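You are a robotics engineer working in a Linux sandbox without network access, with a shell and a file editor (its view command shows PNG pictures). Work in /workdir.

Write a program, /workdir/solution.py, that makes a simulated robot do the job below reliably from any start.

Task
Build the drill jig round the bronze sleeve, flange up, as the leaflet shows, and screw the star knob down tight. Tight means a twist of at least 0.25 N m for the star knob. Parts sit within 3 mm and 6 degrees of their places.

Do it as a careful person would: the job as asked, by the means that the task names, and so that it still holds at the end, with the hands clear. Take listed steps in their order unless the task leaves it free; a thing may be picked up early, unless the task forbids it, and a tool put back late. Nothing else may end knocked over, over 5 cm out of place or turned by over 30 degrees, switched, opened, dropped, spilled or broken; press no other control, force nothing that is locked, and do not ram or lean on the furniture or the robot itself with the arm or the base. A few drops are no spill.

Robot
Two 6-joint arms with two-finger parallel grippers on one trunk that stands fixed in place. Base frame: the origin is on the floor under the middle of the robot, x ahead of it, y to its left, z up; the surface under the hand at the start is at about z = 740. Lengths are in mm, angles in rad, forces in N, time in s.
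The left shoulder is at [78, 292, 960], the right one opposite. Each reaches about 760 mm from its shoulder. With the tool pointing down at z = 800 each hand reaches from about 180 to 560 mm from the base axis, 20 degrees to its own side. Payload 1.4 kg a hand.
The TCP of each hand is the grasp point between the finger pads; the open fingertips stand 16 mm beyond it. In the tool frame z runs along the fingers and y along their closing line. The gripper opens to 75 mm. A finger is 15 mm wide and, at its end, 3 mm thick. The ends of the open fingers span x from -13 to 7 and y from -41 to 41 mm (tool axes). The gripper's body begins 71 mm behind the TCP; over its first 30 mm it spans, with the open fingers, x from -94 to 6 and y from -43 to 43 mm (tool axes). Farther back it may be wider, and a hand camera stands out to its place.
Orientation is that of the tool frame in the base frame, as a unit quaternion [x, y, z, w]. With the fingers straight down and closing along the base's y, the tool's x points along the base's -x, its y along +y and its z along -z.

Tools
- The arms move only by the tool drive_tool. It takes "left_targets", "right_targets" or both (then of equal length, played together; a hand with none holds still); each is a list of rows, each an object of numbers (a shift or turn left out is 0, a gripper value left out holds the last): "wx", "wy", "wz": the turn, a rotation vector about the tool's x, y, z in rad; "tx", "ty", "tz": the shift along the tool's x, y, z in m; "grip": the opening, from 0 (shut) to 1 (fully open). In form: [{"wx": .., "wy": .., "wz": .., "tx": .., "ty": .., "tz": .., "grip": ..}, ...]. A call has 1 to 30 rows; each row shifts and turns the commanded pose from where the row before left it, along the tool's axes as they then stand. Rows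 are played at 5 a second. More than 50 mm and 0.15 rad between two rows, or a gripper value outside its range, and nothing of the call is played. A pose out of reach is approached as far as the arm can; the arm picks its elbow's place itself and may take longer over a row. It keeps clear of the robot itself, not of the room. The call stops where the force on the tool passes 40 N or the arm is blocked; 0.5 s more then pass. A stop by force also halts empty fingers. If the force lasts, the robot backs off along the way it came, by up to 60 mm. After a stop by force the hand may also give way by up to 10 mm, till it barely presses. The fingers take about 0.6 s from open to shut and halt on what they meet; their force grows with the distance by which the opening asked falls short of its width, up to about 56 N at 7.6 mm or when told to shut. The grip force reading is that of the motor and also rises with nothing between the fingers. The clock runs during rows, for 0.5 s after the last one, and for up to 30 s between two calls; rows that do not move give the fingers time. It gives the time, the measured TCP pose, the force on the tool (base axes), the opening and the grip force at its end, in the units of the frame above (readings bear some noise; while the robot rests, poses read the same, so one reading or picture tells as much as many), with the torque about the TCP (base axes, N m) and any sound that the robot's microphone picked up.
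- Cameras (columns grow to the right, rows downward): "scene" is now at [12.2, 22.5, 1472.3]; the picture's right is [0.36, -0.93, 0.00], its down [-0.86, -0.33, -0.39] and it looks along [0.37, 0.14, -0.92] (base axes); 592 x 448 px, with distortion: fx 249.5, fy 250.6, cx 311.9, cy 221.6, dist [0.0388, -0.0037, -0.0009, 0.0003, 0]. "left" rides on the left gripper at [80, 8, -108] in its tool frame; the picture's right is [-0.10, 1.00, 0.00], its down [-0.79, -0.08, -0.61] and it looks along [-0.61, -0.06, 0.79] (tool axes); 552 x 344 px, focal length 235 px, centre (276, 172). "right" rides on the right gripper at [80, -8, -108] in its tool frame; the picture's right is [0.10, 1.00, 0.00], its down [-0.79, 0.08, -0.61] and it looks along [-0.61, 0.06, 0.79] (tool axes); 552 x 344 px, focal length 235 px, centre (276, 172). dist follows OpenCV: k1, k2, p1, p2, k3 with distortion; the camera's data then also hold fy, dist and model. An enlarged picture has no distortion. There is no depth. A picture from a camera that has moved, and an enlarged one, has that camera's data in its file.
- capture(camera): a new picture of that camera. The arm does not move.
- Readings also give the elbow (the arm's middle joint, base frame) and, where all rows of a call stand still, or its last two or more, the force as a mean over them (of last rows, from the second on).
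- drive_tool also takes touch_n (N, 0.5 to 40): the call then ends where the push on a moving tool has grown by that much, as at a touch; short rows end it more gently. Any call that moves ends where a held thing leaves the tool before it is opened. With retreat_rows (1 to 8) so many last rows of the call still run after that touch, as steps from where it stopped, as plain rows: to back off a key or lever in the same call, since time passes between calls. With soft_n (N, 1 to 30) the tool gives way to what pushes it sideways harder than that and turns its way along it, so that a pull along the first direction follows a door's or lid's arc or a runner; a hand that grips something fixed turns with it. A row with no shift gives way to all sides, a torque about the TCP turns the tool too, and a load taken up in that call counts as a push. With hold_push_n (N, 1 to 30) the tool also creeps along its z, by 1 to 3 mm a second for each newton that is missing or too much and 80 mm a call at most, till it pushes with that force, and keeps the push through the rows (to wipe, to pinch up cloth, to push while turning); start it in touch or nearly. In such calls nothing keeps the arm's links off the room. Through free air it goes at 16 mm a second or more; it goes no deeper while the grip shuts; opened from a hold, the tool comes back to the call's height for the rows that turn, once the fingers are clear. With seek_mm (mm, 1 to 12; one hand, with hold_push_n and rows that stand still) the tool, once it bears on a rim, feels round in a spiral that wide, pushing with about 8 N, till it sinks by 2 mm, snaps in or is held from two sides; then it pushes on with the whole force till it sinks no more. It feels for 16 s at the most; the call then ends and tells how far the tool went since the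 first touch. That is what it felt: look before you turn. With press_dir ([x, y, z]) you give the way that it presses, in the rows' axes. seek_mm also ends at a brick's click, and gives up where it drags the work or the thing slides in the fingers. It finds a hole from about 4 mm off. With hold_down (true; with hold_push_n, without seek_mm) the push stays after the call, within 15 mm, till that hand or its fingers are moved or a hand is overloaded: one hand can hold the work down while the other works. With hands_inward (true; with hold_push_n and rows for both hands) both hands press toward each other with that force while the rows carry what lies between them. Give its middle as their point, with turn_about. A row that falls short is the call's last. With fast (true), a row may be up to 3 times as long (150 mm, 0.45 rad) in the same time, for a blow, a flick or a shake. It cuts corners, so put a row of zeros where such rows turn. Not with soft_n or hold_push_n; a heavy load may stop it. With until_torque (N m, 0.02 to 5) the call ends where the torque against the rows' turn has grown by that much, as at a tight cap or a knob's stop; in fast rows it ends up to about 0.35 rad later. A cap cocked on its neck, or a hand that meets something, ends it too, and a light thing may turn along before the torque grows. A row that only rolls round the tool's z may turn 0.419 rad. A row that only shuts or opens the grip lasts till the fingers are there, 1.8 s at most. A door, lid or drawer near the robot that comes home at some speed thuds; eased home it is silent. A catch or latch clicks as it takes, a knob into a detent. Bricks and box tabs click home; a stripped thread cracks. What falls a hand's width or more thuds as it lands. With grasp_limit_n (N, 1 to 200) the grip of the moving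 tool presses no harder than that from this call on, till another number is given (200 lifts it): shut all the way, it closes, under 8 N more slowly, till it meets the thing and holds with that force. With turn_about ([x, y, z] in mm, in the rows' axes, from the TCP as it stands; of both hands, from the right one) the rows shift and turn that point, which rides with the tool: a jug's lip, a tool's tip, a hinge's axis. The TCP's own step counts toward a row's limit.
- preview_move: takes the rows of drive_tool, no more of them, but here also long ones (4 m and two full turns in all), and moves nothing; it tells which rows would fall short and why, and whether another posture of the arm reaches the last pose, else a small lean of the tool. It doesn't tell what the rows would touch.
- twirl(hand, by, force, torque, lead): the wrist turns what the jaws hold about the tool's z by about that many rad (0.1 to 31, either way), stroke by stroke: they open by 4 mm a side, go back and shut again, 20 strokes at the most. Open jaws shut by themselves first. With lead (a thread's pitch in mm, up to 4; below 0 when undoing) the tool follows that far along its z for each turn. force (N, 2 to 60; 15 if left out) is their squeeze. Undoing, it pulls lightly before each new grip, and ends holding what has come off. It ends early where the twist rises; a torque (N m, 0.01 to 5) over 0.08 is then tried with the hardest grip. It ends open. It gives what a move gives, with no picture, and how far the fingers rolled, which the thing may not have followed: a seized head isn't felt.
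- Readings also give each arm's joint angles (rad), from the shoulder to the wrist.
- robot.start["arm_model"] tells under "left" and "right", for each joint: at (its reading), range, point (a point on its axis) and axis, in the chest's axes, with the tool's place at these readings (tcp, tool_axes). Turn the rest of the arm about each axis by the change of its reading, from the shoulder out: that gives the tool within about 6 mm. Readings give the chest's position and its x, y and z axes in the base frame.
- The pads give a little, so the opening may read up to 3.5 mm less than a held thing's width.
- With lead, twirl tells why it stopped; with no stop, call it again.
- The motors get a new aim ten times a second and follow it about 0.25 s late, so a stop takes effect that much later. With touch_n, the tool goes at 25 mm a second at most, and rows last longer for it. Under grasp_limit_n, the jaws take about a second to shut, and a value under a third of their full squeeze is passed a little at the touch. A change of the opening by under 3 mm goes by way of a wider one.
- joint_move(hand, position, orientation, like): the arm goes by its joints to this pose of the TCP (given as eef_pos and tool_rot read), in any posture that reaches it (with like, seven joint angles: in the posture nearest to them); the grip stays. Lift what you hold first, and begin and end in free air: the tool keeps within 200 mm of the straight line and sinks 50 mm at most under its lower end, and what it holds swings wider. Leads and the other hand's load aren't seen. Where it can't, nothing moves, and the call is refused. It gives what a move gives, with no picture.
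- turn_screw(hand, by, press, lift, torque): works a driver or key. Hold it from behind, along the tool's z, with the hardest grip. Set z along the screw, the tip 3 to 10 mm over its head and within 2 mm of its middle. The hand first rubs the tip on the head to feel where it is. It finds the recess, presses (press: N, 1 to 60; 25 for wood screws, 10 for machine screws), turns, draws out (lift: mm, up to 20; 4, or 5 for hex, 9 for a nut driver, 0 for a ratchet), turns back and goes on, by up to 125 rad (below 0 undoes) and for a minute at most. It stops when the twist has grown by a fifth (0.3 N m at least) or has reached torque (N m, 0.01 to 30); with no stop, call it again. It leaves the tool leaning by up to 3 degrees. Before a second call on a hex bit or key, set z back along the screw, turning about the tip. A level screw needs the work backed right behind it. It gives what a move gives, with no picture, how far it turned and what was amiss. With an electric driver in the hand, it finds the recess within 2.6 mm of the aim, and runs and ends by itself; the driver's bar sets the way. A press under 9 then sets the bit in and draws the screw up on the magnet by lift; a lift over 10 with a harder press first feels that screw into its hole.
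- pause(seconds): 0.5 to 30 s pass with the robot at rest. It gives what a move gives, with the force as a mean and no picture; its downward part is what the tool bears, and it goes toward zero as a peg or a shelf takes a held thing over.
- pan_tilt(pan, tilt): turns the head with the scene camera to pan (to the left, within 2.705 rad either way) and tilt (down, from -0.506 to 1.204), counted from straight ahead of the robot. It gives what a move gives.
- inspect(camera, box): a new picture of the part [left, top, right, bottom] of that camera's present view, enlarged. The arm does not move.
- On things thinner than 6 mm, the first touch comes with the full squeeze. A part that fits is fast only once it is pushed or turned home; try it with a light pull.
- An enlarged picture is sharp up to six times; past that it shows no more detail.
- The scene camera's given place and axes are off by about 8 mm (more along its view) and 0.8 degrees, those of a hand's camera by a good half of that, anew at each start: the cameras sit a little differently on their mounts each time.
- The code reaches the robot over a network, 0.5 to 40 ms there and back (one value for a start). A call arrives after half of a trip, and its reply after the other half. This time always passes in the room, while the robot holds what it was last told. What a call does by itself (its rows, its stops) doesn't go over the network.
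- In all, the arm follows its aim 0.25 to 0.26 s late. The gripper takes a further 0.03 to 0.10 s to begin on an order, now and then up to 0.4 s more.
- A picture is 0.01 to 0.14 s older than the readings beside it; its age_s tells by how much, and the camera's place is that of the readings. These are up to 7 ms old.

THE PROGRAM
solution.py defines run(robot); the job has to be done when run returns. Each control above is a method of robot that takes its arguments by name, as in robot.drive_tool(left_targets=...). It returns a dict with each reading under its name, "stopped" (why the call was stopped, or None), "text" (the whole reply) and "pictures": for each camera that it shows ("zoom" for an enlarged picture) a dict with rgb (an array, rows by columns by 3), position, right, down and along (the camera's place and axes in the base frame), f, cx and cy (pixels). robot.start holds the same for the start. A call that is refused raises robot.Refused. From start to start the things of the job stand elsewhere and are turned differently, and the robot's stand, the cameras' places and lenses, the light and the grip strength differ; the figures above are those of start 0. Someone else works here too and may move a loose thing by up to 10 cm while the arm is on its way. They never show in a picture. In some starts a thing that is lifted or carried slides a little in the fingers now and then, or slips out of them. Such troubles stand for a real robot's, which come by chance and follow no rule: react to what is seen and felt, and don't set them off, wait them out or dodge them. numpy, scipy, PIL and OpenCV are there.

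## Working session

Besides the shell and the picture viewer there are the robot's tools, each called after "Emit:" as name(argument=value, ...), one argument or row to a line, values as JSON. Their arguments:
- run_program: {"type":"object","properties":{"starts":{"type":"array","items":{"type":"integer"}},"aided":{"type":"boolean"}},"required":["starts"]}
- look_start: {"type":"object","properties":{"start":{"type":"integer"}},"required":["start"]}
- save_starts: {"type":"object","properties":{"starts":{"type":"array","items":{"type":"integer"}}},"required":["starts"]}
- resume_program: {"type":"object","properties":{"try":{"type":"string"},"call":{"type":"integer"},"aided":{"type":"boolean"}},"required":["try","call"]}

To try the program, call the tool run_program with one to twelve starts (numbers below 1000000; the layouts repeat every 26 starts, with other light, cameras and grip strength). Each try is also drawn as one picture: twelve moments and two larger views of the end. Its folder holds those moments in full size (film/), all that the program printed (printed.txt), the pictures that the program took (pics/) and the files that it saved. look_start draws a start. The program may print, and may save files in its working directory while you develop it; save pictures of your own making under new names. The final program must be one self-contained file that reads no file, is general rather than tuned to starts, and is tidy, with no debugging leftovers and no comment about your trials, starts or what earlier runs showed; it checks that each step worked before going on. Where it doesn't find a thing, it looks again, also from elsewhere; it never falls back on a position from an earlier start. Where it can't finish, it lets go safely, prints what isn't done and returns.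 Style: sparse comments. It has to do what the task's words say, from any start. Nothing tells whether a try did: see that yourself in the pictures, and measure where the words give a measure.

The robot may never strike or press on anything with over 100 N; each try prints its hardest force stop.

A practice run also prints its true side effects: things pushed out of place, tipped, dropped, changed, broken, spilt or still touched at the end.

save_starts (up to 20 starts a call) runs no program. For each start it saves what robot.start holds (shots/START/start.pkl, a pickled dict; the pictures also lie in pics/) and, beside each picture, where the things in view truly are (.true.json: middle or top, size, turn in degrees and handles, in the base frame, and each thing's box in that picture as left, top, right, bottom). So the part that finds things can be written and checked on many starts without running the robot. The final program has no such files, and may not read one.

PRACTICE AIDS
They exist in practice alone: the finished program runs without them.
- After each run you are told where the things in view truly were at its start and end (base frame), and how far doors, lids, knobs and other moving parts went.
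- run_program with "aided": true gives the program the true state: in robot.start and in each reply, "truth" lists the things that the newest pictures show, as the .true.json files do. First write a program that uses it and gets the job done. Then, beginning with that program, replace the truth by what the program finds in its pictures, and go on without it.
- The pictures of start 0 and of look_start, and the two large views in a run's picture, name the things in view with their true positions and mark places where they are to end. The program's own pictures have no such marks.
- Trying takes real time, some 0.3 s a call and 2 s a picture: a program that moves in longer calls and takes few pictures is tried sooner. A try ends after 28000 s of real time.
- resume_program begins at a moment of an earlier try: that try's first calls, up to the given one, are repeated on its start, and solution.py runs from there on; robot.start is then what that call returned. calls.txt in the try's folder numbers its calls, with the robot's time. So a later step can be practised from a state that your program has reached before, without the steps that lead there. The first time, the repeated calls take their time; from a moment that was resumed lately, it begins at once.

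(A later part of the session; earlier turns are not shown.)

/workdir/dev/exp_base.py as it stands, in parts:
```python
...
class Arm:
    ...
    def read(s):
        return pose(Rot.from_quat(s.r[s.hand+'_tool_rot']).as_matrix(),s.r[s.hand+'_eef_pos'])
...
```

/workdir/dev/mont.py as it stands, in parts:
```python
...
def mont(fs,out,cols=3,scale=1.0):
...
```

```bash
cd /workdir/dev; cat kin.py; cat vis.py
```

```text
import numpy as np
from scipy.spatial import ConvexHull
from scipy.spatial.transform import Rotation as Rot

UP = np.array([0.0, 0.0, 1.0])
SIDE = {"left": 1.0, "right": -1.0}
UPPER, FORE, FORE_BEND = 264.0, 252.24, 0.2402
WRIST, HAND, HAND_OFF = 73.9, 166.4, 44.0
Q_LOW = np.array([-2.5, -1.53, 0.30, -1.535, -1.5, -2.059])
Q_HIGH = np.array([2.5, 2.05, 3.05, 1.535, 1.5, 2.059])


def rot(v):
    return Rot.from_rotvec(v).as_matrix()


def rotvec(R):
    return Rot.from_matrix(R).as_rotvec()


def rx(a):
    c, s = np.cos(a), np.sin(a)
    return np.array([[1, 0, 0], [0, c, -s], [0, s, c]])


def ry(a):
    c, s = np.cos(a), np.sin(a)
    return np.array([[c, 0, s], [0, 1, 0], [-s, 0, c]])


def rz(a):
    c, s = np.cos(a), np.sin(a)
    return np.array([[c, -s, 0], [s, c, 0], [0, 0, 1]])


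def pose(R=None, p=(0, 0, 0)):
    T = np.eye(4)
    if R is not None:
        T[:3, :3] = R
    T[:3, 3] = p
    return T


def inv(T):
    return pose(T[:3, :3].T, -T[:3, :3].T @ T[:3, 3])


def apply(T, P):
    return np.asarray(P, float) @ T[:3, :3].T + T[:3, 3]


def unit(v):
    return v / np.linalg.norm(v)


def wrap(a, period=2 * np.pi):
    return (a + period / 2) % period - period / 2


def tool_axes(yaw, lean=0.0):
    """Fingers down, camera behind them as seen along yaw, tips leaning forward."""
    return rz(yaw) @ ry(np.pi - lean)


def chain(hand, q):
    """Points and axes of the six joints, and the tool's pose."""
    R = rz(q[0])
    y = R[:, 1]
    p0 = np.array([60.0, 300.0 * SIDE[hand], 960.0])
    p1 = p0 + 20 * R[:, 0]
    p2 = p1 + UPPER * (R @ ry(q[1]))[:, 2]
    p3 = p2 + FORE * (R @ ry(q[1] + q[2] - FORE_BEND))[:, 2]
    R = R @ ry(q[1] + q[2] + q[3])
    p4 = p3 + WRIST * R[:, 2]
    x = R[:, 0]
    R = R @ rx(q[4]) @ rz(q[5])
    T = pose(R, p4 + HAND * R[:, 2] + HAND_OFF * R[:, 0])
    return np.array([p0, p1, p2, p3, p4, p4]), np.array([UP, y, y, y, x, R[:, 2]]), T


def fk(hand, q):
    return chain(hand, q)[2]


def jacobian(hand, q):
    P, A, T = chain(hand, q)
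    return np.vstack([np.cross(A, T[:3, 3] - P).T, A.T])


def ik(hand, T):
    R = T[:3, :3]
    w = T[:3, 3] - HAND * R[:, 2] - HAND_OFF * R[:, 0] - [60.0, 300.0 * SIDE[hand], 960.0]
    yaw = np.arctan2(w[1], w[0])
    L = rz(-yaw) @ R
    pitch = np.arctan2(L[0, 2], L[2, 2]) % (2 * np.pi)
    side = -np.arcsin(np.clip(L[1, 2], -1, 1))
    roll = np.arctan2(L[1, 0], L[1, 1])
    r = np.hypot(w[0], w[1]) - 20 - WRIST * np.sin(pitch)
    z = w[2] - WRIST * np.cos(pitch)
    c = (r * r + z * z - UPPER ** 2 - FORE ** 2) / (2 * UPPER * FORE)
    if abs(c) > 1:
        return None
    bend = np.arccos(c)
    q1 = np.arctan2(r, z) - np.arctan2(FORE * np.sin(bend), UPPER + FORE * c)
    q2 = bend + FORE_BEND
    return np.array([yaw, q1, q2, pitch - q1 - q2, side, roll])
import cv2


class Picture:
    """One picture; `place` is its camera's pose in whatever frame the things are given in."""

    def __init__(self, data, place=None):
        self.rgb = np.asarray(data["rgb"])
        self.f, self.centre = data["f"], np.array([data["cx"], data["cy"]])
        axes = np.array([data["right"], data["down"], data["along"]]).T
        self.place = pose(Rot.from_matrix(axes).as_matrix(), data["position"]) if place is None else place
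        self.size = np.array(self.rgb.shape[1::-1])
        self._smooth = {}

    def project(self, P):
        c = (np.asarray(P, float) - self.place[:3, 3]) @ self.place[:3, :3]
        return self.centre + self.f * c[..., :2] / np.maximum(c[..., 2:], 1.0)

    def ray(self, uv):
        d = (np.asarray(uv, float) - self.centre) / self.f
        return np.concatenate([d, np.ones_like(d[..., :1])], -1) @ self.place[:3, :3].T

    def on_level(self, uv, z):
        d = self.ray(uv)
        return self.place[:3, 3] + d * ((z - self.place[2, 3]) / np.minimum(d[..., 2:], -1e-3))

    def inside(self, uv, border=0.0):
        return np.all((uv >= border + 0.5) & (uv <= self.size - border - 0.5), -1)

    def channels(self, blur):
        """Log brightness and two log colour ratios."""
        if blur not in self._smooth:
            v = np.log(cv2.GaussianBlur(self.rgb.astype(np.float32), (0, 0), blur) + 12.0)
            self._smooth[blur] = np.dstack([v.mean(2), v[..., 0] - v[..., 1], v[..., 2] - v[..., 1]])
        return self._smooth[blur]

    def sample(self, image, uv):
        flat = (uv.reshape(-1, 2) - 0.5).astype(np.float32)
        n = len(flat)
        flat = np.vstack([flat, np.zeros((-n % 1024, 2), np.float32)]).reshape(-1, 1024, 2)
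        out = cv2.remap(image, flat, None, cv2.INTER_LINEAR, borderMode=cv2.BORDER_REPLICATE)
        return out.reshape(-1, *image.shape[2:])[:n].reshape(*uv.shape[:-1], *image.shape[2:])


def span_in_planes(eye, d, normals, offsets):
    """Where the rays eye + t d lie inside a convex body."""
    rate = d @ normals.T
    rate = np.where(np.abs(rate) < 1e-9, 1e-9, rate)
    t = (offsets - normals @ eye) / rate
    return np.where(rate < 0, t, -np.inf).max(1), np.where(rate > 0, t, np.inf).min(1)


def span_in_tube(eye, d, xy, r):
    o = eye[:2] - xy
    a = (d[:, :2] ** 2).sum(1) + 1e-12
    b = d[:, :2] @ o
    disc = b * b - a * (o @ o - r * r)
    root = np.sqrt(np.maximum(disc, 0))
    return np.where(disc > 0, (-b - root) / a, np.inf), np.where(disc > 0, (-b + root) / a, -np.inf)


LEVELS = np.array([[0, 0, 1.0], [0, 0, -1.0]])


class Shape:
    """Edges and solid bodies of a thing, in its own frame."""

    def __init__(self):
        self.circles, self.lines, self.tubes, self.bodies = [], [], [], []

    def circle(self, r, z, weight=1.0, xy=(0, 0)):
        self.circles.append((np.array([*xy, z], float), r, weight))
        return self

    def outline(self, corners, z, weight=1.0):
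        P = np.c_[corners, np.full(len(corners), z)]
        self.lines += [(a, b, weight) for a, b in zip(P, np.roll(P, -1, 0))]
        return self

    def tube(self, r, z0, z1, weight=1.0, bore=0.0, xy=(0, 0)):
        xy = np.array(xy, float)
        self.tubes.append((xy, r, z0, z1, weight))
        self.bodies.append((LEVELS, np.array([z1, -z0]), (xy, r), [(xy, bore)] if bore else []))
        return self

    def slab(self, corners, z0, z1, holes=()):
        side = np.roll(corners, -1, 0) - corners
        n = np.c_[side[:, 1], -side[:, 0], np.zeros(len(side))] / np.hypot(*side.T)[:, None]
        offsets = np.r_[(n[:, :2] * corners).sum(1), z1, -z0]
        self.bodies.append((np.vstack([n, LEVELS]), offsets, None, [(np.array(xy, float), r) for xy, r in holes]))
        return self

    def hull(self, points):
        planes = np.unique(ConvexHull(points).equations.round(6), axis=0)
        self.bodies.append((planes[:, :3], -planes[:, 3], None, []))
        return self

    def edges(self, eye, step):
        """Points, tangents and weights along all edges, and along the tubes' outlines as seen from eye."""
        lines, out = list(self.lines), []
        for xy, r, z0, z1, weight in self.tubes:
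            o = eye[:2] - xy
            if weight and np.hypot(*o) > r:
                for turn in (1, -1):
                    a = np.arctan2(o[1], o[0]) + turn * np.arccos(r / np.hypot(*o))
                    p = xy + r * np.array([np.cos(a), np.sin(a)])
                    lines.append((np.r_[p, z0], np.r_[p, z1], weight))
        for a, b, weight in lines:
            n = max(1, int(np.linalg.norm(b - a) / step))
            s = (np.arange(n)[:, None] + 0.5) / n
            out.append(np.c_[a + s * (b - a), np.tile(unit(b - a), (n, 1)), np.full(n, weight)])
        for c, r, weight in self.circles:
            a = np.linspace(0, 2 * np.pi, max(12, int(2 * np.pi * r / step)), endpoint=False)
            e = np.c_[np.cos(a), np.sin(a), 0 * a]
            out.append(np.c_[c + r * e, np.cross(UP, e), np.full(len(a), weight)])
        out = np.vstack(out)
        return out[:, :3], out[:, 3:6], out[:, 6]

    def hides(self, eye, P, grow=-0.15):
        d = P - eye
        hidden = np.zeros(len(P), bool)
        for normals, offsets, round_, holes in self.bodies:
            t0, t1 = span_in_planes(eye, d, normals, offsets + grow)
            if round_:
                a, b = span_in_tube(eye, d, round_[0], round_[1] + grow)
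                t0, t1 = np.maximum(t0, a), np.minimum(t1, b)
            t1 = np.minimum(t1, 1.0)
            hit = np.maximum(t0, 0.0) < t1
            for xy, r in holes:
                a, b = span_in_tube(eye, d, xy, r - grow)
                hit &= ~((a <= t0) & (b >= t1))
            hidden |= hit
        return hidden


def visible_edges(pic, shape, T, covers, spacing):
    """Edge points of the shape at T that no body of it or of covers (shape, pose, margin) hides."""
    eye = apply(inv(T), pic.place[:3, 3])
    mm_per_px = np.linalg.norm(eye - [0, 0, shape.height / 2]) / pic.f
    P, tangent, weight = shape.edges(eye, max(spacing * mm_per_px, 0.5))
    keep = ~shape.hides(eye, P)
    for other, U, margin in covers:
        back = inv(U)
        keep &= ~other.hides(apply(back, pic.place[:3, 3]), apply(back @ T, P), margin)
    return P[keep], tangent[keep], weight[keep]


def image_normals(pic, T, P, tangent):
    uv = pic.project(apply(T, P))
    t = pic.project(apply(T, P + 0.1 * tangent)) - uv
    t /= np.linalg.norm(t, axis=1, keepdims=True) + 1e-12
    return uv, np.c_[-t[:, 1], t[:, 0]]


def edge_peaks(pic, uv, normal, reach, blur):
    """Offsets and strengths of the strongest colour steps across each model edge point."""
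    pitch = max(0.5, blur / 2)
    s = np.arange(-reach - 2 * pitch, reach + 2.5 * pitch, pitch)
    along = np.c_[normal[:, 1], -normal[:, 0]]
    at = uv[:, None] + s[:, None] * normal[:, None]
    profile = sum(pic.sample(pic.channels(blur), at + k * blur * along[:, None]) for k in (-1.5, 0, 1.5)) / 3
    g = np.linalg.norm(profile[:, 2:] - profile[:, :-2], axis=2) * (np.hypot(blur, 0.8) / (2 * pitch))
    a, b, c = g[:, :-2], g[:, 1:-1], g[:, 2:]
    peak = np.where((b > a) & (b >= c), b, 0)
    offset = s[2:-2] + pitch * 0.5 * (a - c) / np.minimum(a - 2 * b + c, -1e-9)
    best = np.argsort(-peak, 1)[:, :4]
    peak = np.take_along_axis(peak, best, 1)
    return np.where(peak > 0, np.take_along_axis(offset, best, 1), 0), peak ** 2 / (peak ** 2 + EDGE_STEP ** 2)


EDGE_STEP = 0.035


def nudge(T, x, pivot):
    """Shift T by x[:3] and turn it by x[3:] about its own point pivot, all along its own axes."""
    R = rot(x[3:])
    return T @ pose(R, x[:3] + pivot - R @ pivot)


class Fit:
    def __init__(self, T, support, seen, cov):
        self.T, self.support, self.seen, self.cov = T, support, seen, cov


def fit_shape(pics, shape, T, spread, covers=(), reach=8.0, prior=None):
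    """Pose of the shape that lays its edges on the pictures' edges.

    spread: how far (mm, rad; the shape's own axes) it is expected from prior; reach: first search width in pixels."""
    prior = T if prior is None else prior
    pivot = np.array([0, 0, shape.height / 2])
    stiff = 1 / np.asarray(spread, float) ** 2
    widths = [w for w in (reach, reach / 1.6, reach / 2.5, reach / 4, reach / 6) if w > 2.6] + [2.5, 2.0]
    for width in widths:
        blur = 2.5 if width > 12 else 1.5 if width > 5 else 0.8
        found = []
        for pic in pics:
            P, tangent, weight = visible_edges(pic, shape, T, covers, 4.0)
            uv, normal = image_normals(pic, T, P, tangent)
            ok = pic.inside(uv, 3)
            if ok.sum() < 3:
                continue
            P, uv, normal, weight = P[ok], uv[ok], normal[ok], weight[ok]
            J = np.stack([((pic.project(apply(nudge(T, e, pivot), P)) - uv) * normal).sum(1) / 1e-3
                          for e in 1e-3 * np.eye(6)], 1)
            found.append((J, weight, *edge_peaks(pic, uv, normal, width, blur)))
        if not found:
            return Fit(T, 0.0, 0, np.diag(1 / stiff))
        J, weight, offset, strength = (np.concatenate(a) for a in zip(*found))
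        D = inv(prior) @ T
        off_prior = np.r_[apply(D, pivot) - pivot, rotvec(D[:3, :3])]
        x = np.zeros(6)
        for sigma in np.geomspace(width / 2, max(width / 5, 0.5), 5):
            miss = offset - (J @ x)[:, None]
            like = strength * np.exp(-0.5 * (miss / sigma) ** 2)
            share = like / (like.sum(1, keepdims=True) + 0.25) * weight[:, None] / (8 * sigma ** 2)
            H = J.T @ (J * share.sum(1)[:, None]) + np.diag(stiff)
            x = np.linalg.solve(H, J.T @ (share * offset).sum(1) - stiff * off_prior)
        T = nudge(T, x, pivot)
    hit = (strength * np.exp(-0.5 * ((offset - (J @ x)[:, None]) / 0.9) ** 2)).max(1)
    return Fit(T, float(hit @ weight / weight.sum()), len(weight), np.linalg.inv(H))


def edge_score(pic, uv, normal, blur):
    """How strong the colour step across each point is, 0 to 1."""
    key = ("steps", blur)
    if key not in pic._smooth:
        c = pic.channels(blur)
        gx, gy = (cv2.Sobel(c, -1, *k, ksize=3, scale=np.hypot(blur, 0.8) / 8) for k in ((1, 0), (0, 1)))
        pic._smooth[key] = np.dstack([(gx * gx).sum(2), 2 * (gx * gy).sum(2), (gy * gy).sum(2)])
    m = pic.sample(pic._smooth[key], uv)
    across = m[..., 0] * normal[:, 0] ** 2 + m[..., 1] * normal[:, 0] * normal[:, 1] + m[..., 2] * normal[:, 1] ** 2
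    along = m[..., 0] + m[..., 2] - across
    return np.maximum(across - 2 * along, 0) / (across + EDGE_STEP ** 2) * pic.inside(uv)


def scan(pic, shape, poses, radius, covers=(), keep=3):
    """Slide the shape level from each pose, up to radius; the places where its edges match best."""
    hits = []
    for T in poses:
        P, tangent, weight = visible_edges(pic, shape, T, covers, 3.0)
        if len(P) < 8:
            continue
        pick = np.linspace(0, len(P) - 1, min(len(P), 120)).astype(int)
        P, weight = P[pick], weight[pick]
        normal = image_normals(pic, T, P, tangent[pick])[1]
        W = apply(T, P)
        mm_per_px = np.linalg.norm(W.mean(0) - pic.place[:3, 3]) / pic.f
        blur = 2.5 if np.ptp(pic.project(W), axis=0).max() > 90 else 1.5 if np.ptp(pic.project(W), axis=0).max() > 35 else 0.8
        step = max(1.2 * blur * mm_per_px, radius / 45)
        g = np.arange(-int(radius / step), int(radius / step) + 1) * step
        shifts = np.stack([*np.meshgrid(g, g, indexing="ij"), np.zeros((len(g),) * 2)], -1)
        score = (edge_score(pic, pic.project(W + shifts[:, :, None]), normal, blur) @ weight / weight.sum()).astype(np.float32)
        tops = np.argwhere(score >= cv2.dilate(score, np.ones((5, 5), np.uint8)))
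        for i, j in tops[np.argsort(-score[tuple(tops.T)])[:keep]]:
            hits.append((score[i, j], pose(T[:3, :3], T[:3, 3] + shifts[i, j])))
    return sorted(hits, key=lambda h: -h[0])[:keep]
```

```bash
cd /workdir/dev; cat pshapes.py dims.json tools.py mont.py exp_base.py e6.py
```

```text
def clipped(length, width, cut):
    a, b = length / 2, width / 2
    half = [(a, cut - b), (a, b - cut), (a - cut, b), (cut - a, b)]
    return np.array(half + [(-x, -y) for x, y in half], float)
DIM=dict(
 base=dict(h=16,cut=12,c=0.6,hx=56,hr=6.5,hc=1.0,R=10,zs=86,zc=90,rc=7.5,r=6,tc=1.5),
 ring=dict(c=0.8,b=10.5,bc=1.0),
 sleeve=dict(r=18,zf=50,c=1,b=10.5,bc=1.0,cb=1),
 pillar=dict(R=10.5,z0=14,z1=90,r=6,c=1.5,sc=0.5),
 plate=dict(cut=8,c=0.6,hx=56,hr=6.5,bx=23,br=6.5,cr=6.3,hc=1.0),
 bush=dict(R=8.5,r=6,z=11,c=1,b=2.5,bc=1.5,cb=1),
 collar=dict(R=12,c=1,b=6.3,bc=1.2),
 knob=dict(r0=20.5,a=2.5,a2=0,z=13,c=1,hub=11,b=5.5,bc=.5),
 holder=dict(cut=5,hr=6.5,c=.5))
def make(n,d=None):
    d=type('D',(),d or DIM[n]); s=Shape()
    if n=='base':
        s.height=60; o=clipped(160,90,d.cut)
        s.slab(o,0,d.h).outline(o,d.h-d.c).outline(o,d.cb,0.5)
        for x in(-d.hx,d.hx): s.circle(d.hr,d.h-d.hc,1,(x,0)).circle(d.hr+d.hc,d.h,.5,(x,0))
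        s.bodies.pop(); s.slab(o,0,d.h-d.c,[((x,0),d.hr+.5) for x in(-d.hx,d.hx)])
        s.tube(d.R,d.h,d.zs).circle(d.R,d.zs).circle(d.rc,d.zc).tube(d.r,d.zs,148-d.tc).circle(d.r,148-d.tc).circle(d.r-d.tc,148)
        s.circle(d.r,d.zt,.5).circle(d.R,d.h,.5)
    if n=='ring':
        s.height=12; s.tube(21,d.c,12-d.c,bore=d.b).circle(21,d.c).circle(21,12-d.c).circle(21-d.c,12,.5).circle(d.b+d.bc,12,.5).circle(d.b,12-d.bc).circle(d.b,d.bc)
    if n=='sleeve':
        s.height=62; s.tube(d.r,d.cb,d.zf).tube(29,d.zf+d.c,62-d.c,bore=d.b).circle(d.r,d.cb).circle(29,d.zf+d.c).circle(29,62-d.c).circle(29-d.c,62,.5).circle(d.b+d.bc,62,.5).circle(d.b,62-d.bc)
    if n=='pillar':
        s.height=101; s.tube(d.R,d.z0,d.z1-d.sc).tube(d.r,d.z1-d.sc,101-d.c).circle(d.R,d.z0+.3).circle(d.R,d.z1-d.sc).circle(d.r,101-d.c).circle(d.r-d.c,101).circle(d.r,d.z1,.5)
    if n=='plate':
        s.height=12; o=clipped(144,50,d.cut); H=[((0,0),d.cr)]+[((k*d.hx,0),d.hr) for k in(1,-1)]+[((k*d.bx,0),d.br) for k in(1,-1)]
        s.slab(o,d.c,12-d.c,H).outline(o,12-d.c).outline(o,d.c)
        for xy,r in H: s.circle(r,12-d.hc,1,xy).circle(r+d.hc,12,.5,xy).circle(r,d.hc,1,xy)
    if n=='bush':
        s.height=24; s.tube(d.r,d.cb,d.z).tube(d.R,d.z,24-d.c,bore=d.b).circle(d.r,d.cb).circle(d.R,d.z).circle(d.R,24-d.c).circle(d.R-d.c,24,.5).circle(d.b+d.bc,24).circle(d.b,24-d.bc)
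    if n=='collar':
        s.height=26; s.tube(d.R,d.c,26-d.c,bore=d.b).circle(d.R,d.c).circle(d.R,26-d.c).circle(d.R-d.c,26,.5).circle(d.b+d.bc,26).circle(d.b,26-d.bc)
    if n=='knob':
        s.height=26; a=np.linspace(0,2*np.pi,60,endpoint=False); r=d.r0+d.a*np.cos(6*a)+d.a2*np.cos(12*a); o=np.c_[r*np.cos(a),r*np.sin(a)]
        s.outline(o,26-d.c).outline(o,d.z).tube(d.hub,0,d.z).circle(d.hub,0.5).circle(d.b,26-d.bc).tube(d.r0-d.a,d.z,26-d.c,0,bore=d.b)
        for k in range(6): s.tube(6,d.z,26-d.c,0,xy=(d.r0+d.a-6.2)*np.array([np.cos(k*np.pi/3),np.sin(k*np.pi/3)]))
    if n=='holder':
        s.height=20; o=clipped(212,50,d.cut); s.slab(o,0,20-d.c).outline(o,20-d.c).outline(o,d.c,.5)
        for x in(28,84): s.circle(d.hr,20,1,(x,0))
    return s
NAME={'base':'jig base','ring':'rest ring','sleeve':'bronze sleeve','pillar':'guide pillar','plate':'bush plate','bush':'drill bush','collar':'clamping collar','knob':'star knob','holder':'pillar holder'}
{"ring": {"c": 0.6, "b": 10.2, "bc": 1.0}, "sleeve": {"r": 16.8, "zf": 49, "c": 1, "b": 9.7, "bc": 1.3, "cb": 0.2}, "bush": {"R": 8.5, "r": 5.3, "z": 11.6, "c": 0.7, "b": 2.5, "bc": 1.5, "cb": 0.2}, "collar": {"R": 12, "c": 0.6, "b": 5.3, "bc": 1.2}, "plate": {"cut": 8, "c": 0.6, "hx": 56, "hr": 6.3, "bx": 22.2, "br": 5.0, "cr": 5.4, "hc": 1.3}, "knob": {"r0": 21, "a": 2, "a2": 0, "z": 13.1, "c": 1, "hub": 11.8, "b": 5.3, "bc": 0.5}, "base": {"h": 20, "cut": 12.0, "c": 0.6, "hx": 56, "hr": 6.2, "hc": 1.0, "R": 9.6, "zs": 87.5, "zc": 91, "rc": 4, "r": 5, "tc": 1.2, "cb": 0.8, "zt": 131.6}, "pillar": {"R": 10.5, "z0": 12.5, "z1": 87, "r": 6, "c": 1.5, "sc": 1.1}, "holder": {"cut": 3.7, "hr": 5.7, "c": 1.5}}import pickle,glob,json,os
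from mont import mont
np.set_printoptions(precision=2,suppress=True,linewidth=200)
def overlay(pic,items,scale=2,crop=None,gamma=0.7):
    im=cv2.resize((255*(pic.rgb/255.)**gamma).astype('u1'),None,fx=scale,fy=scale,interpolation=cv2.INTER_CUBIC)
    for k,it in enumerate(items):
        sh,T=it[:2]; cov=it[2] if len(it)>2 else ()
        P,t,w=visible_edges(pic,sh,T,cov,4.0)
        for u,v in pic.project(apply(T,P))*scale:
            if 0<=u<im.shape[1] and 0<=v<im.shape[0]: im[int(v-.5):int(v-.5)+1+(scale>1.5),int(u-.5):int(u-.5)+1+(scale>1.5)]=[(0,255,0),(255,0,255),(0,255,255),(255,255,0)][k%4]
    return im
def lastrun(k=-1): return sorted(glob.glob('/workdir/runs/*'))[k]
def tpose(t): return pose(rz(np.radians(t['yaw'])),[t['centre'][0],t['centre'][1],t['foot_top_z'][0]])
import sys,glob
from PIL import Image,ImageDraw
def mont(fs,out,cols=3,scale=1.0):
    ims=[Image.open(f).convert('RGB') if isinstance(f,str) else Image.fromarray(f) for f in fs]
    ims=[i.resize((int(i.width*scale),int(i.height*scale)),Image.LANCZOS) if scale!=1 else i for i in ims]
    w=max(i.width for i in ims);h=max(i.height for i in ims)
    W=Image.new('RGB',(w*min(cols,len(ims)),h*((len(ims)+cols-1)//cols)))
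    for k,i in enumerate(ims):
        W.paste(i,((k%cols)*w,(k//cols)*h))
        ImageDraw.Draw(W).text(((k%cols)*w+3,(k//cols)*h+3),fs[k].split('/')[-1][:-4] if isinstance(fs[k],str) else str(k),fill=(255,255,0))
    W.save(out)
if __name__=='__main__':
    mont(sys.argv[3:],'/workdir/pics/a.png',int(sys.argv[1]),float(sys.argv[2]))
import pickle
np.set_printoptions(precision=2,suppress=True,linewidth=200)
LOG=[]
class Arm:
    def __init__(s,robot,hand):
        s.robot,s.hand=robot,hand; s.r=robot.start; s.cmd=s.read()
    def read(s):
        return pose(Rot.from_quat(s.r[s.hand+'_tool_rot']).as_matrix(),s.r[s.hand+'_eef_pos'])
    def rows(s,Ts,grip=None,**kw):
        rows=[]
        for T in Ts:
            D=inv(s.cmd)@T; w=rotvec(D[:3,:3]); t=D[:3,3]/1000
            row=dict(zip(('wx','wy','wz','tx','ty','tz'),map(float,[*w,*t])))
            if grip is not None: row['grip']=grip
            rows.append(row); s.cmd=T
        for i in range(0,len(rows),30):
            s.r=s.robot.drive_tool(**{s.hand+'_targets':rows[i:i+30]},**kw)
            if s.r['stopped']: print('STOP',s.r['stopped'])
        return s.r
    def line(s,T,step=30,turn=0.12,grip=None,**kw):
        A=s.cmd; w=rotvec(A[:3,:3].T@T[:3,:3]); d=T[:3,3]-A[:3,3]
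        n=int(max(1,np.ceil(np.linalg.norm(d)/step),np.ceil(np.linalg.norm(w)/turn)))
        return s.rows([pose(A[:3,:3]@rot(w*k/n),A[:3,3]+d*k/n) for k in range(1,n+1)],grip,**kw)
    def snap(s,tag,box=None,cam=None):
        cam=cam or s.hand
        r=s.robot.capture(camera=cam) if box is None else s.robot.inspect(camera=cam,box=[float(b) for b in box])
        p=list(r['pictures'].values())[0]
        LOG.append(dict(tag=tag,cam=cam,pic=dict(p),read={k:v for k,v in s.r.items() if k not in('pictures','text')},cmd=s.cmd,truth=r.get('truth')))
        return p
def proj(p,P):
    d=np.asarray(P)-p['position']; z=d@p['along']
    return np.array([p['cx']+p['f']*(d@p['right'])/z,p['cy']+p['f']*(d@p['down'])/z]),z
def zoom_at(arm,tag,p,P,half):
    (u,v),z=proj(p,P); h=half*p['f']/z; w=h*552/344
    u=np.clip(u,w,552-w); v=np.clip(v,h,344-h)
    return arm.snap(tag,[u-w,v-h,u+w,v+h])
def things(robot):
    T={}
    for t in robot.start['truth'] if isinstance(robot.start['truth'],list) else robot.start['truth']['things']:
        T.setdefault(t['name'],[]).append(t)
    return T
def save(): pickle.dump(LOG,open('log.pkl','wb'))
def run(robot):
    A={h:Arm(robot,h) for h in SIDE}
    for h,a in A.items():
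        a.line(pose(tool_axes(0.0,0.0),[290,300*SIDE[h],970]))
        for g in (.25,.6,1):
            a.rows([a.cmd]*2,grip=g); a.snap('fingers',[176,115,376,240])
        a.line(pose(tool_axes(0.5*SIDE[h],0.1),[210,450*SIDE[h],1000]))
    robot.pan_tilt(pan=0.1,tilt=1.0)
    p=a.snap('wide',[10,10,582,438],cam='scene')
    p=a.snap('raw',cam='scene')
    for x in (330,610):
        for y in (-370,-80,210,500):
            uv=np.array([proj(p,[x+i*165,y+j*175,750])[0] for i in(-1,1) for j in (-1,1)])
            lo=np.maximum(uv.min(0),0); hi=np.minimum(uv.max(0),[592,448])
            a.snap('tile',[*lo,*hi],cam='scene')
    save()
```

```bash
cd /workdir/dev; cat err1.py err2.py e4.py e5.py t.py; cat /workdir/shots/0/pics/*scene*.true.json | head -80; ls /workdir/runs/011_start1 /workdir/runs/011_start1/*/ | head -60
```

```text
import sys
for f in ['kin','vis','tools','pshapes']: exec(open(f+'.py').read())
for n,d in json.load(open('dims.json')).items(): DIM[n].update(d)
DIM['base']['rc']=6.5
s=make('base'); OUT=[]
for run in sys.argv[1:]:
    st=run.split('start')[1]
    t=[t for t in json.load(open(f'../shots/{st}/pics/000_scene.true.json'))['things'] if t['name']=='jig base'][0]; T=tpose(t)
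    for e in pickle.load(open(run+'/log.pkl','rb')):
        if e['tag']=='fingers': continue
        p=Picture(e['pic']); best=None; h=e['cam']
        for sc,U in scan(p,s,[T@pose(rz(a),[0,0,z]) for z in (-10,0,10) for a in (-.06,0,.06)],35):
            f=fit_shape([p],s,U,[20,20,10,.08,.08,.08],reach=12)
            if best is None or f.support>best.support: best=f
        Rd=pose(Rot.from_quat(e['read'][h+'_tool_rot']).as_matrix(),e['read'][h+'_eef_pos'])
        OUT.append(dict(run=run,h=h,tag=e['tag'],cam=p.place,fit=best.T,sup=best.support,T=T,read=Rd,cmd=e['cmd'],F=e['read'][h+'_contact_force'],M=e['read'][h+'_torque'],ja=e['read'][h+'_joint angles']))
pickle.dump(OUT,open('err1.pkl','wb'))
for o in OUT[:56]:
    E=o['T']@inv(o['fit']); 
    print(o['h'][0],o['tag'],'%.2f'%o['sup'],'dp',(E@o['read'])[:3,3]-o['read'][:3,3],'rot',np.degrees(rotvec(E[:3,:3])),'q-cmd mrad',((ik(o['h'],o['read'])-ik(o['h'],o['cmd']))*1000).round(0))
import sys
for f in ['kin','vis','tools']: exec(open(f+'.py').read())
from scipy.optimize import least_squares
O=pickle.load(open('err1.pkl','rb'))
def grav(h,q):
    P,A,T=chain(h,q)
    ms=[(1.5,(P[1]+P[2])/2),(1.0,(P[2]+P[3])/2),(0.4,P[3]),(0.35,P[4]),(0.7,apply(T,[-40,0,-90]))]
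    first=[0,0,1,3,4,4]
    return np.array([sum(A[j]@np.cross(c-P[j],[0,0,-9.81*m])/1000 for m,c in ms[first[j]:]) for j in range(6)])
for run in sorted({o['run'] for o in O}):
  for h in SIDE:
    D=[o for o in O if o['run']==run and o['h']==h and o['sup']>0.6]
    X0=np.mean([inv(o['read'])@o['cam'] for o in D],0); X0[:3,:3]=Rot.from_matrix(X0[:3,:3]).as_matrix()
    sd=np.std([(inv(o['read'])@o['cam'])[:3,3] for o in D],0)
    for mode in ('off','off+flex','off+flex+play'):
      for src in ('cam',):
        def f(x,show=False):
            r=[]
            for o in D:
                Rd=o['cam']@inv(X0) if src=='cam' else o['read']
                q=ik(h,Rd); qq=q+x[:6]*.02
                if 'flex' in mode: qq=qq+x[15:21]*grav(h,q)*.004
                if 'play' in mode: qq=qq+x[21:27]*.002*np.tanh((q-ik(h,o['cmd']))/.003)
                C=fk(h,qq)@X0@pose(rot(x[9:12]*.006),x[6:9]*3)
                B=o['T']@pose(rz(x[14]*.005),[x[12]*.3,x[13]*.3,0])
                E=inv(inv(C)@B)@(inv(o['cam'])@o['fit'])
                r+=[(apply(E,[0,0,100])-[0,0,100])/.3,rotvec(E[:3,:3])/.0015]
            r=np.concatenate(r)
            return r.reshape(-1,6) if show else np.r_[r,x]
        s=least_squares(f,np.zeros(27)); r=f(s.x,True); x=s.x
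        print(run[-6:],h[0],len(D),mode,'res mm',r[:,:3].std(0)*.3,'deg',np.degrees(r[:,3:].std(0)*.0015))
    print('    off deg',np.degrees(x[:6]*.02),'mount',x[6:9]*3,np.degrees(x[9:12]*.006),'flex',x[15:21]*4,'play',x[21:]*2)
  print(X0.round(4),sd) if run.endswith('start0') else None
def run(robot):
    T=things(robot); rng=np.random.default_rng(1)
    b=np.array(T['jig base'][0]['centre'])
    A={h:Arm(robot,h) for h in SIDE}
    def park(a): 
        H=a.cmd.copy(); H[2,3]=max(H[2,3],950); a.line(H); a.line(pose(tool_axes(0.3*SIDE[a.hand]),[240,420*SIDE[a.hand],980]))
    for a in A.values(): park(a)
    for h,a in A.items():
        a.snap('fingers',[176,105,376,230])
        def shot(tag):
            X=a.read()@pose(None,[80,8*SIDE[h],-108.3]); al=unit(np.array([-0.61,-0.06*SIDE[h],0.79])); ri=unit(np.array([-0.1*SIDE[h],1,0]))
            p=dict(position=X[:3,3],along=X[:3,:3]@al,right=X[:3,:3]@ri,down=X[:3,:3]@np.cross(al,ri),f=234.7,cx=276,cy=172)
            zoom_at(a,tag,p,b-[0,0,15],115)
        n=0
        rad=np.arctan2(b[1]-300*SIDE[h],b[0]-60)
        for it in range(3000):
            G=pose(tool_axes(rad+rng.uniform(-1.6,1.6),rng.uniform(-0.25,0.5))@rx(rng.normal()*0.1),b+[rng.uniform(-70,70),rng.uniform(-70,70),rng.uniform(110,150)])
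            q=ik(h,G)
            if q is None or np.any(q<Q_LOW+.05) or np.any(q>Q_HIGH-.05): continue
            c=apply(inv(G),b-[0,0,50])-[80,8*SIDE[h],-108]; c=unit(c)
            if c@unit(np.array([-0.35,0,0.93]))<0.975: continue
            if n==0: H=G.copy(); H[2,3]=960; a.line(H)
            a.line(G); shot('pose'); n+=1
            if n==1:
                for j in range(6):
                    for s in (1,-1):
                        dq=np.zeros(6); dq[j]=0.035*s
                        if j in (1,2) : dq[j]=0.04*s
                        a.rows([fk(h,q+dq),fk(h,q+dq),fk(h,q+dq),G]); shot('rev%d%+d'%(j,s))
            if n>=16: break
        park(a)
    save()
def run(robot):
    h='left'; a=Arm(robot,h); rng=np.random.default_rng(0)
    G=pose(tool_axes(-0.5,0.15),[340,120,960]); a.line(G); q0=ik(h,G)
    Q=lambda: ik(h,a.read())
    st=np.array([2,4,4,3,3,3])*1e-3; ramp=[]
    k=0
    for s in [1]*12+[-1]*20+[1]*12:
        k+=s; a.rows([fk(h,q0+k*st)]); ramp.append([k*st,Q()-q0])
    d=np.array([5,13,13,9,8,7])*1e-3
    res={}
    for name,amps,rep in [('none',[],1),('fast2',np.linspace(2.5,.5,12),1),('fast4',np.linspace(4,.8,14),1),('slow',np.linspace(1.8,.5,8),2),('slow2',np.linspace(2.4,.6,12),2)]:
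        e=[]
        for t in range(6):
            dq=rng.choice([-1,1],6)*np.array([.03,.05,.05,.04,.04,.04])
            a.rows([fk(h,q0+dq*k) for k in (.5,1,1,.66,.33,0)])
            if len(amps): a.rows([fk(h,q0+d*[1,1,-1,1,1,1]*A*(-1)**i) for i,A in enumerate(amps) for _ in range(rep)]+[G])
            e.append(np.r_[(Q()-q0)*1000,a.read()[:3,3]-G[:3,3]])
        print(name,'rms',np.sqrt((np.array(e)**2).mean(0)))
    pickle.dump(ramp,open('ramp.pkl','wb'))
for f in ['kin','vis','tools']: exec(open(f+'.py').read())
out=[]
xs=np.arange(900,150,-2.);ys=np.arange(750,-650,-2.)
G=np.stack([*np.meshgrid(xs,ys,indexing='ij'),np.full((len(xs),len(ys)),745.)],-1)
for s in (2,3,4,5,9,11):
    L=pickle.load(open(f'../runs/011_start{s}/log.pkl','rb')); im=np.zeros(G.shape,'u1')
    for e in L:
        if e['tag'] in('wide','tile'):
            p=Picture(e['pic']); uv=p.project(G); m=p.inside(uv); im[m]=p.sample(cv2.GaussianBlur(p.rgb,(0,0),.8),uv)[m]
    out.append(im)
mont(out,'../pics/a.png',2)
L=pickle.load(open(f'../runs/011_start2/log.pkl','rb'))
mont([(255*(e['pic']['rgb']/255)**.6).astype('u1') for e in L[:3]],'../pics/b.png',3)
{"time_s": 0.0, "things": [{"name": "jig base", "centre": [319.0, 145.0, 814.0], "size": [160.0, 90.0, 148.0], "yaw": -171.0, "tilt": 0, "foot_top_z": [740.0, 888.0], "box": [289, 184, 327, 235]}, {"name": "rest ring", "centre": [464.0, 63.0, 746.0], "size": [42.0, 42.0, 12.0], "yaw": 159.0, "tilt": 0, "foot_top_z": [740.0, 752.0], "box": [341, 174, 354, 186]}, {"name": "bronze sleeve", "centre": [504.0, 238.0, 771.0], "size": [58.0, 58.0, 62.0], "yaw": -69.0, "tilt": 0, "foot_top_z": [740.0, 802.0], "box": [295, 137, 306, 154]}, {"name": "guide pillar", "centre": [529.0, -174.0, 796.0], "size": [21.0, 21.0, 101.0], "yaw": -92.0, "tilt": 0, "foot_top_z":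 [746.0, 847.0], "box": [423, 166, 440, 186]}, {"name": "drill bush", "centre": [327.0, -195.0, 752.0], "size": [17.0, 17.0, 24.0], "yaw": -138.0, "tilt": 0, "foot_top_z": [740.0, 764.0], "box": [415, 240, 423, 246]}, {"name": "guide pillar", "centre": [526.0, -230.0, 796.0], "size": [21.0, 21.0, 101.0], "yaw": -92.0, "tilt": 0, "foot_top_z": [746.0, 847.0], "box": [440, 173, 461, 193]}, {"name": "drill bush", "centre": [402.0, 7.0, 752.0], "size": [17.0, 17.0, 24.0], "yaw": 160.0, "tilt": 0, "foot_top_z": [740.0, 764.0], "box": [356, 196, 362, 204]}, {"name": "bush plate", "centre": [433.0, 356.0, 746.0], "size": [144.0, 50.0, 12.0], "yaw": -41.0, "tilt": 0, "foot_top_z": [740.0, 752.0], "box": [245, 148, 284, 176]}, {"name": "clamping collar", "centre": [368.0, -50.0, 753.0], "size": [24.0, 24.0, 26.0], "yaw": -83.0, "tilt": 0, "foot_top_z": [740.0, 766.0], "box": [369, 210, 378, 221]}, {"name": "star knob", "centre": [600.0, -243.0, 753.0], "size": [46.0, 41.0, 26.0], "yaw": 175.0, "tilt": 0, "foot_top_z": [740.0, 766.0], "box": [444, 165, 460, 179]}, {"name": "pillar holder", "centre": [525.0, -258.0, 750.0], "size": [212.0, 50.0, 20.0], "yaw": -92.0, "tilt": 0, "foot_top_z": [740.0, 760.0], "box": [415, 175, 489, 213]}]}/workdir/runs/011_start1:
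calls.txt
film
film.png
log.pkl
pics
printed.txt
solution.py

/workdir/runs/011_start1/film/:
00_0s.png
01_0s.png
02_6s.png
03_6s.png
04_6s.png
05_11s.png
06_11s.png
07_14s.png
08_14s.png
09_14s.png
10_14s.png
11_14s.png

/workdir/runs/011_start1/pics/:
000_left.json
000_left.png
000_right.json
000_right.png
000_scene.json
000_scene.png
003_zoom.json
003_zoom.png
005_zoom.json
005_zoom.png
007_zoom.json
007_zoom.png
012_zoom.json
012_zoom.png
014_zoom.json
014_zoom.png
017_zoom.json
017_zoom.png
020_zoom.json
020_zoom.png
021_scene.json
021_scene.png
022_zoom.json
022_zoom.png
023_zoom.json
023_zoom.png
024_zoom.json
024_zoom.png
025_zoom.json
025_zoom.png
026_zoom.json
026_zoom.png
027_zoom.json
027_zoom.png
028_zoom.json
028_zoom.png
```

View /workdir/start0/pics/000_scene.png

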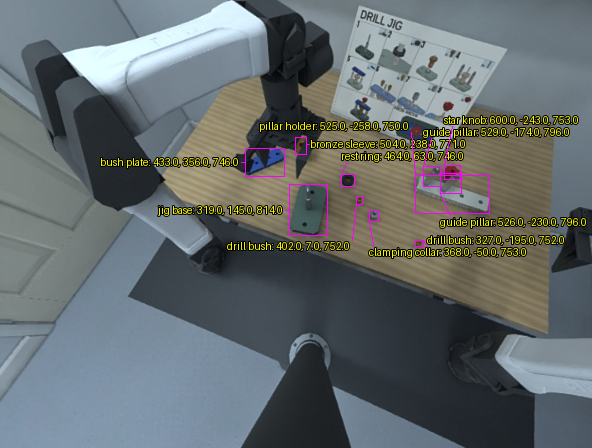

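```bash
cd /workdir/dev; cat > t.py <<'E'
for f in ['kin','vis','tools']: exec(open(f+'.py').read())
L=pickle.load(open(f'../runs/011_start3/log.pkl','rb'))
print([ (e['cam'],e['read'][e['cam']+'_gripper_width']) for e in L[:6]])
mont([(255*np.clip(L[i]['pic']['rgb']/200,0,1)**.5).astype('u1') for i in (0,2,3,5)],'../pics/a.png',2,1.4)
E
python3 t.py
```

```text
[('left', 19.1), ('left', 45.0), ('left', 74.9), ('right', 18.5), ('right', 45.4), ('right', 75.1)]
```

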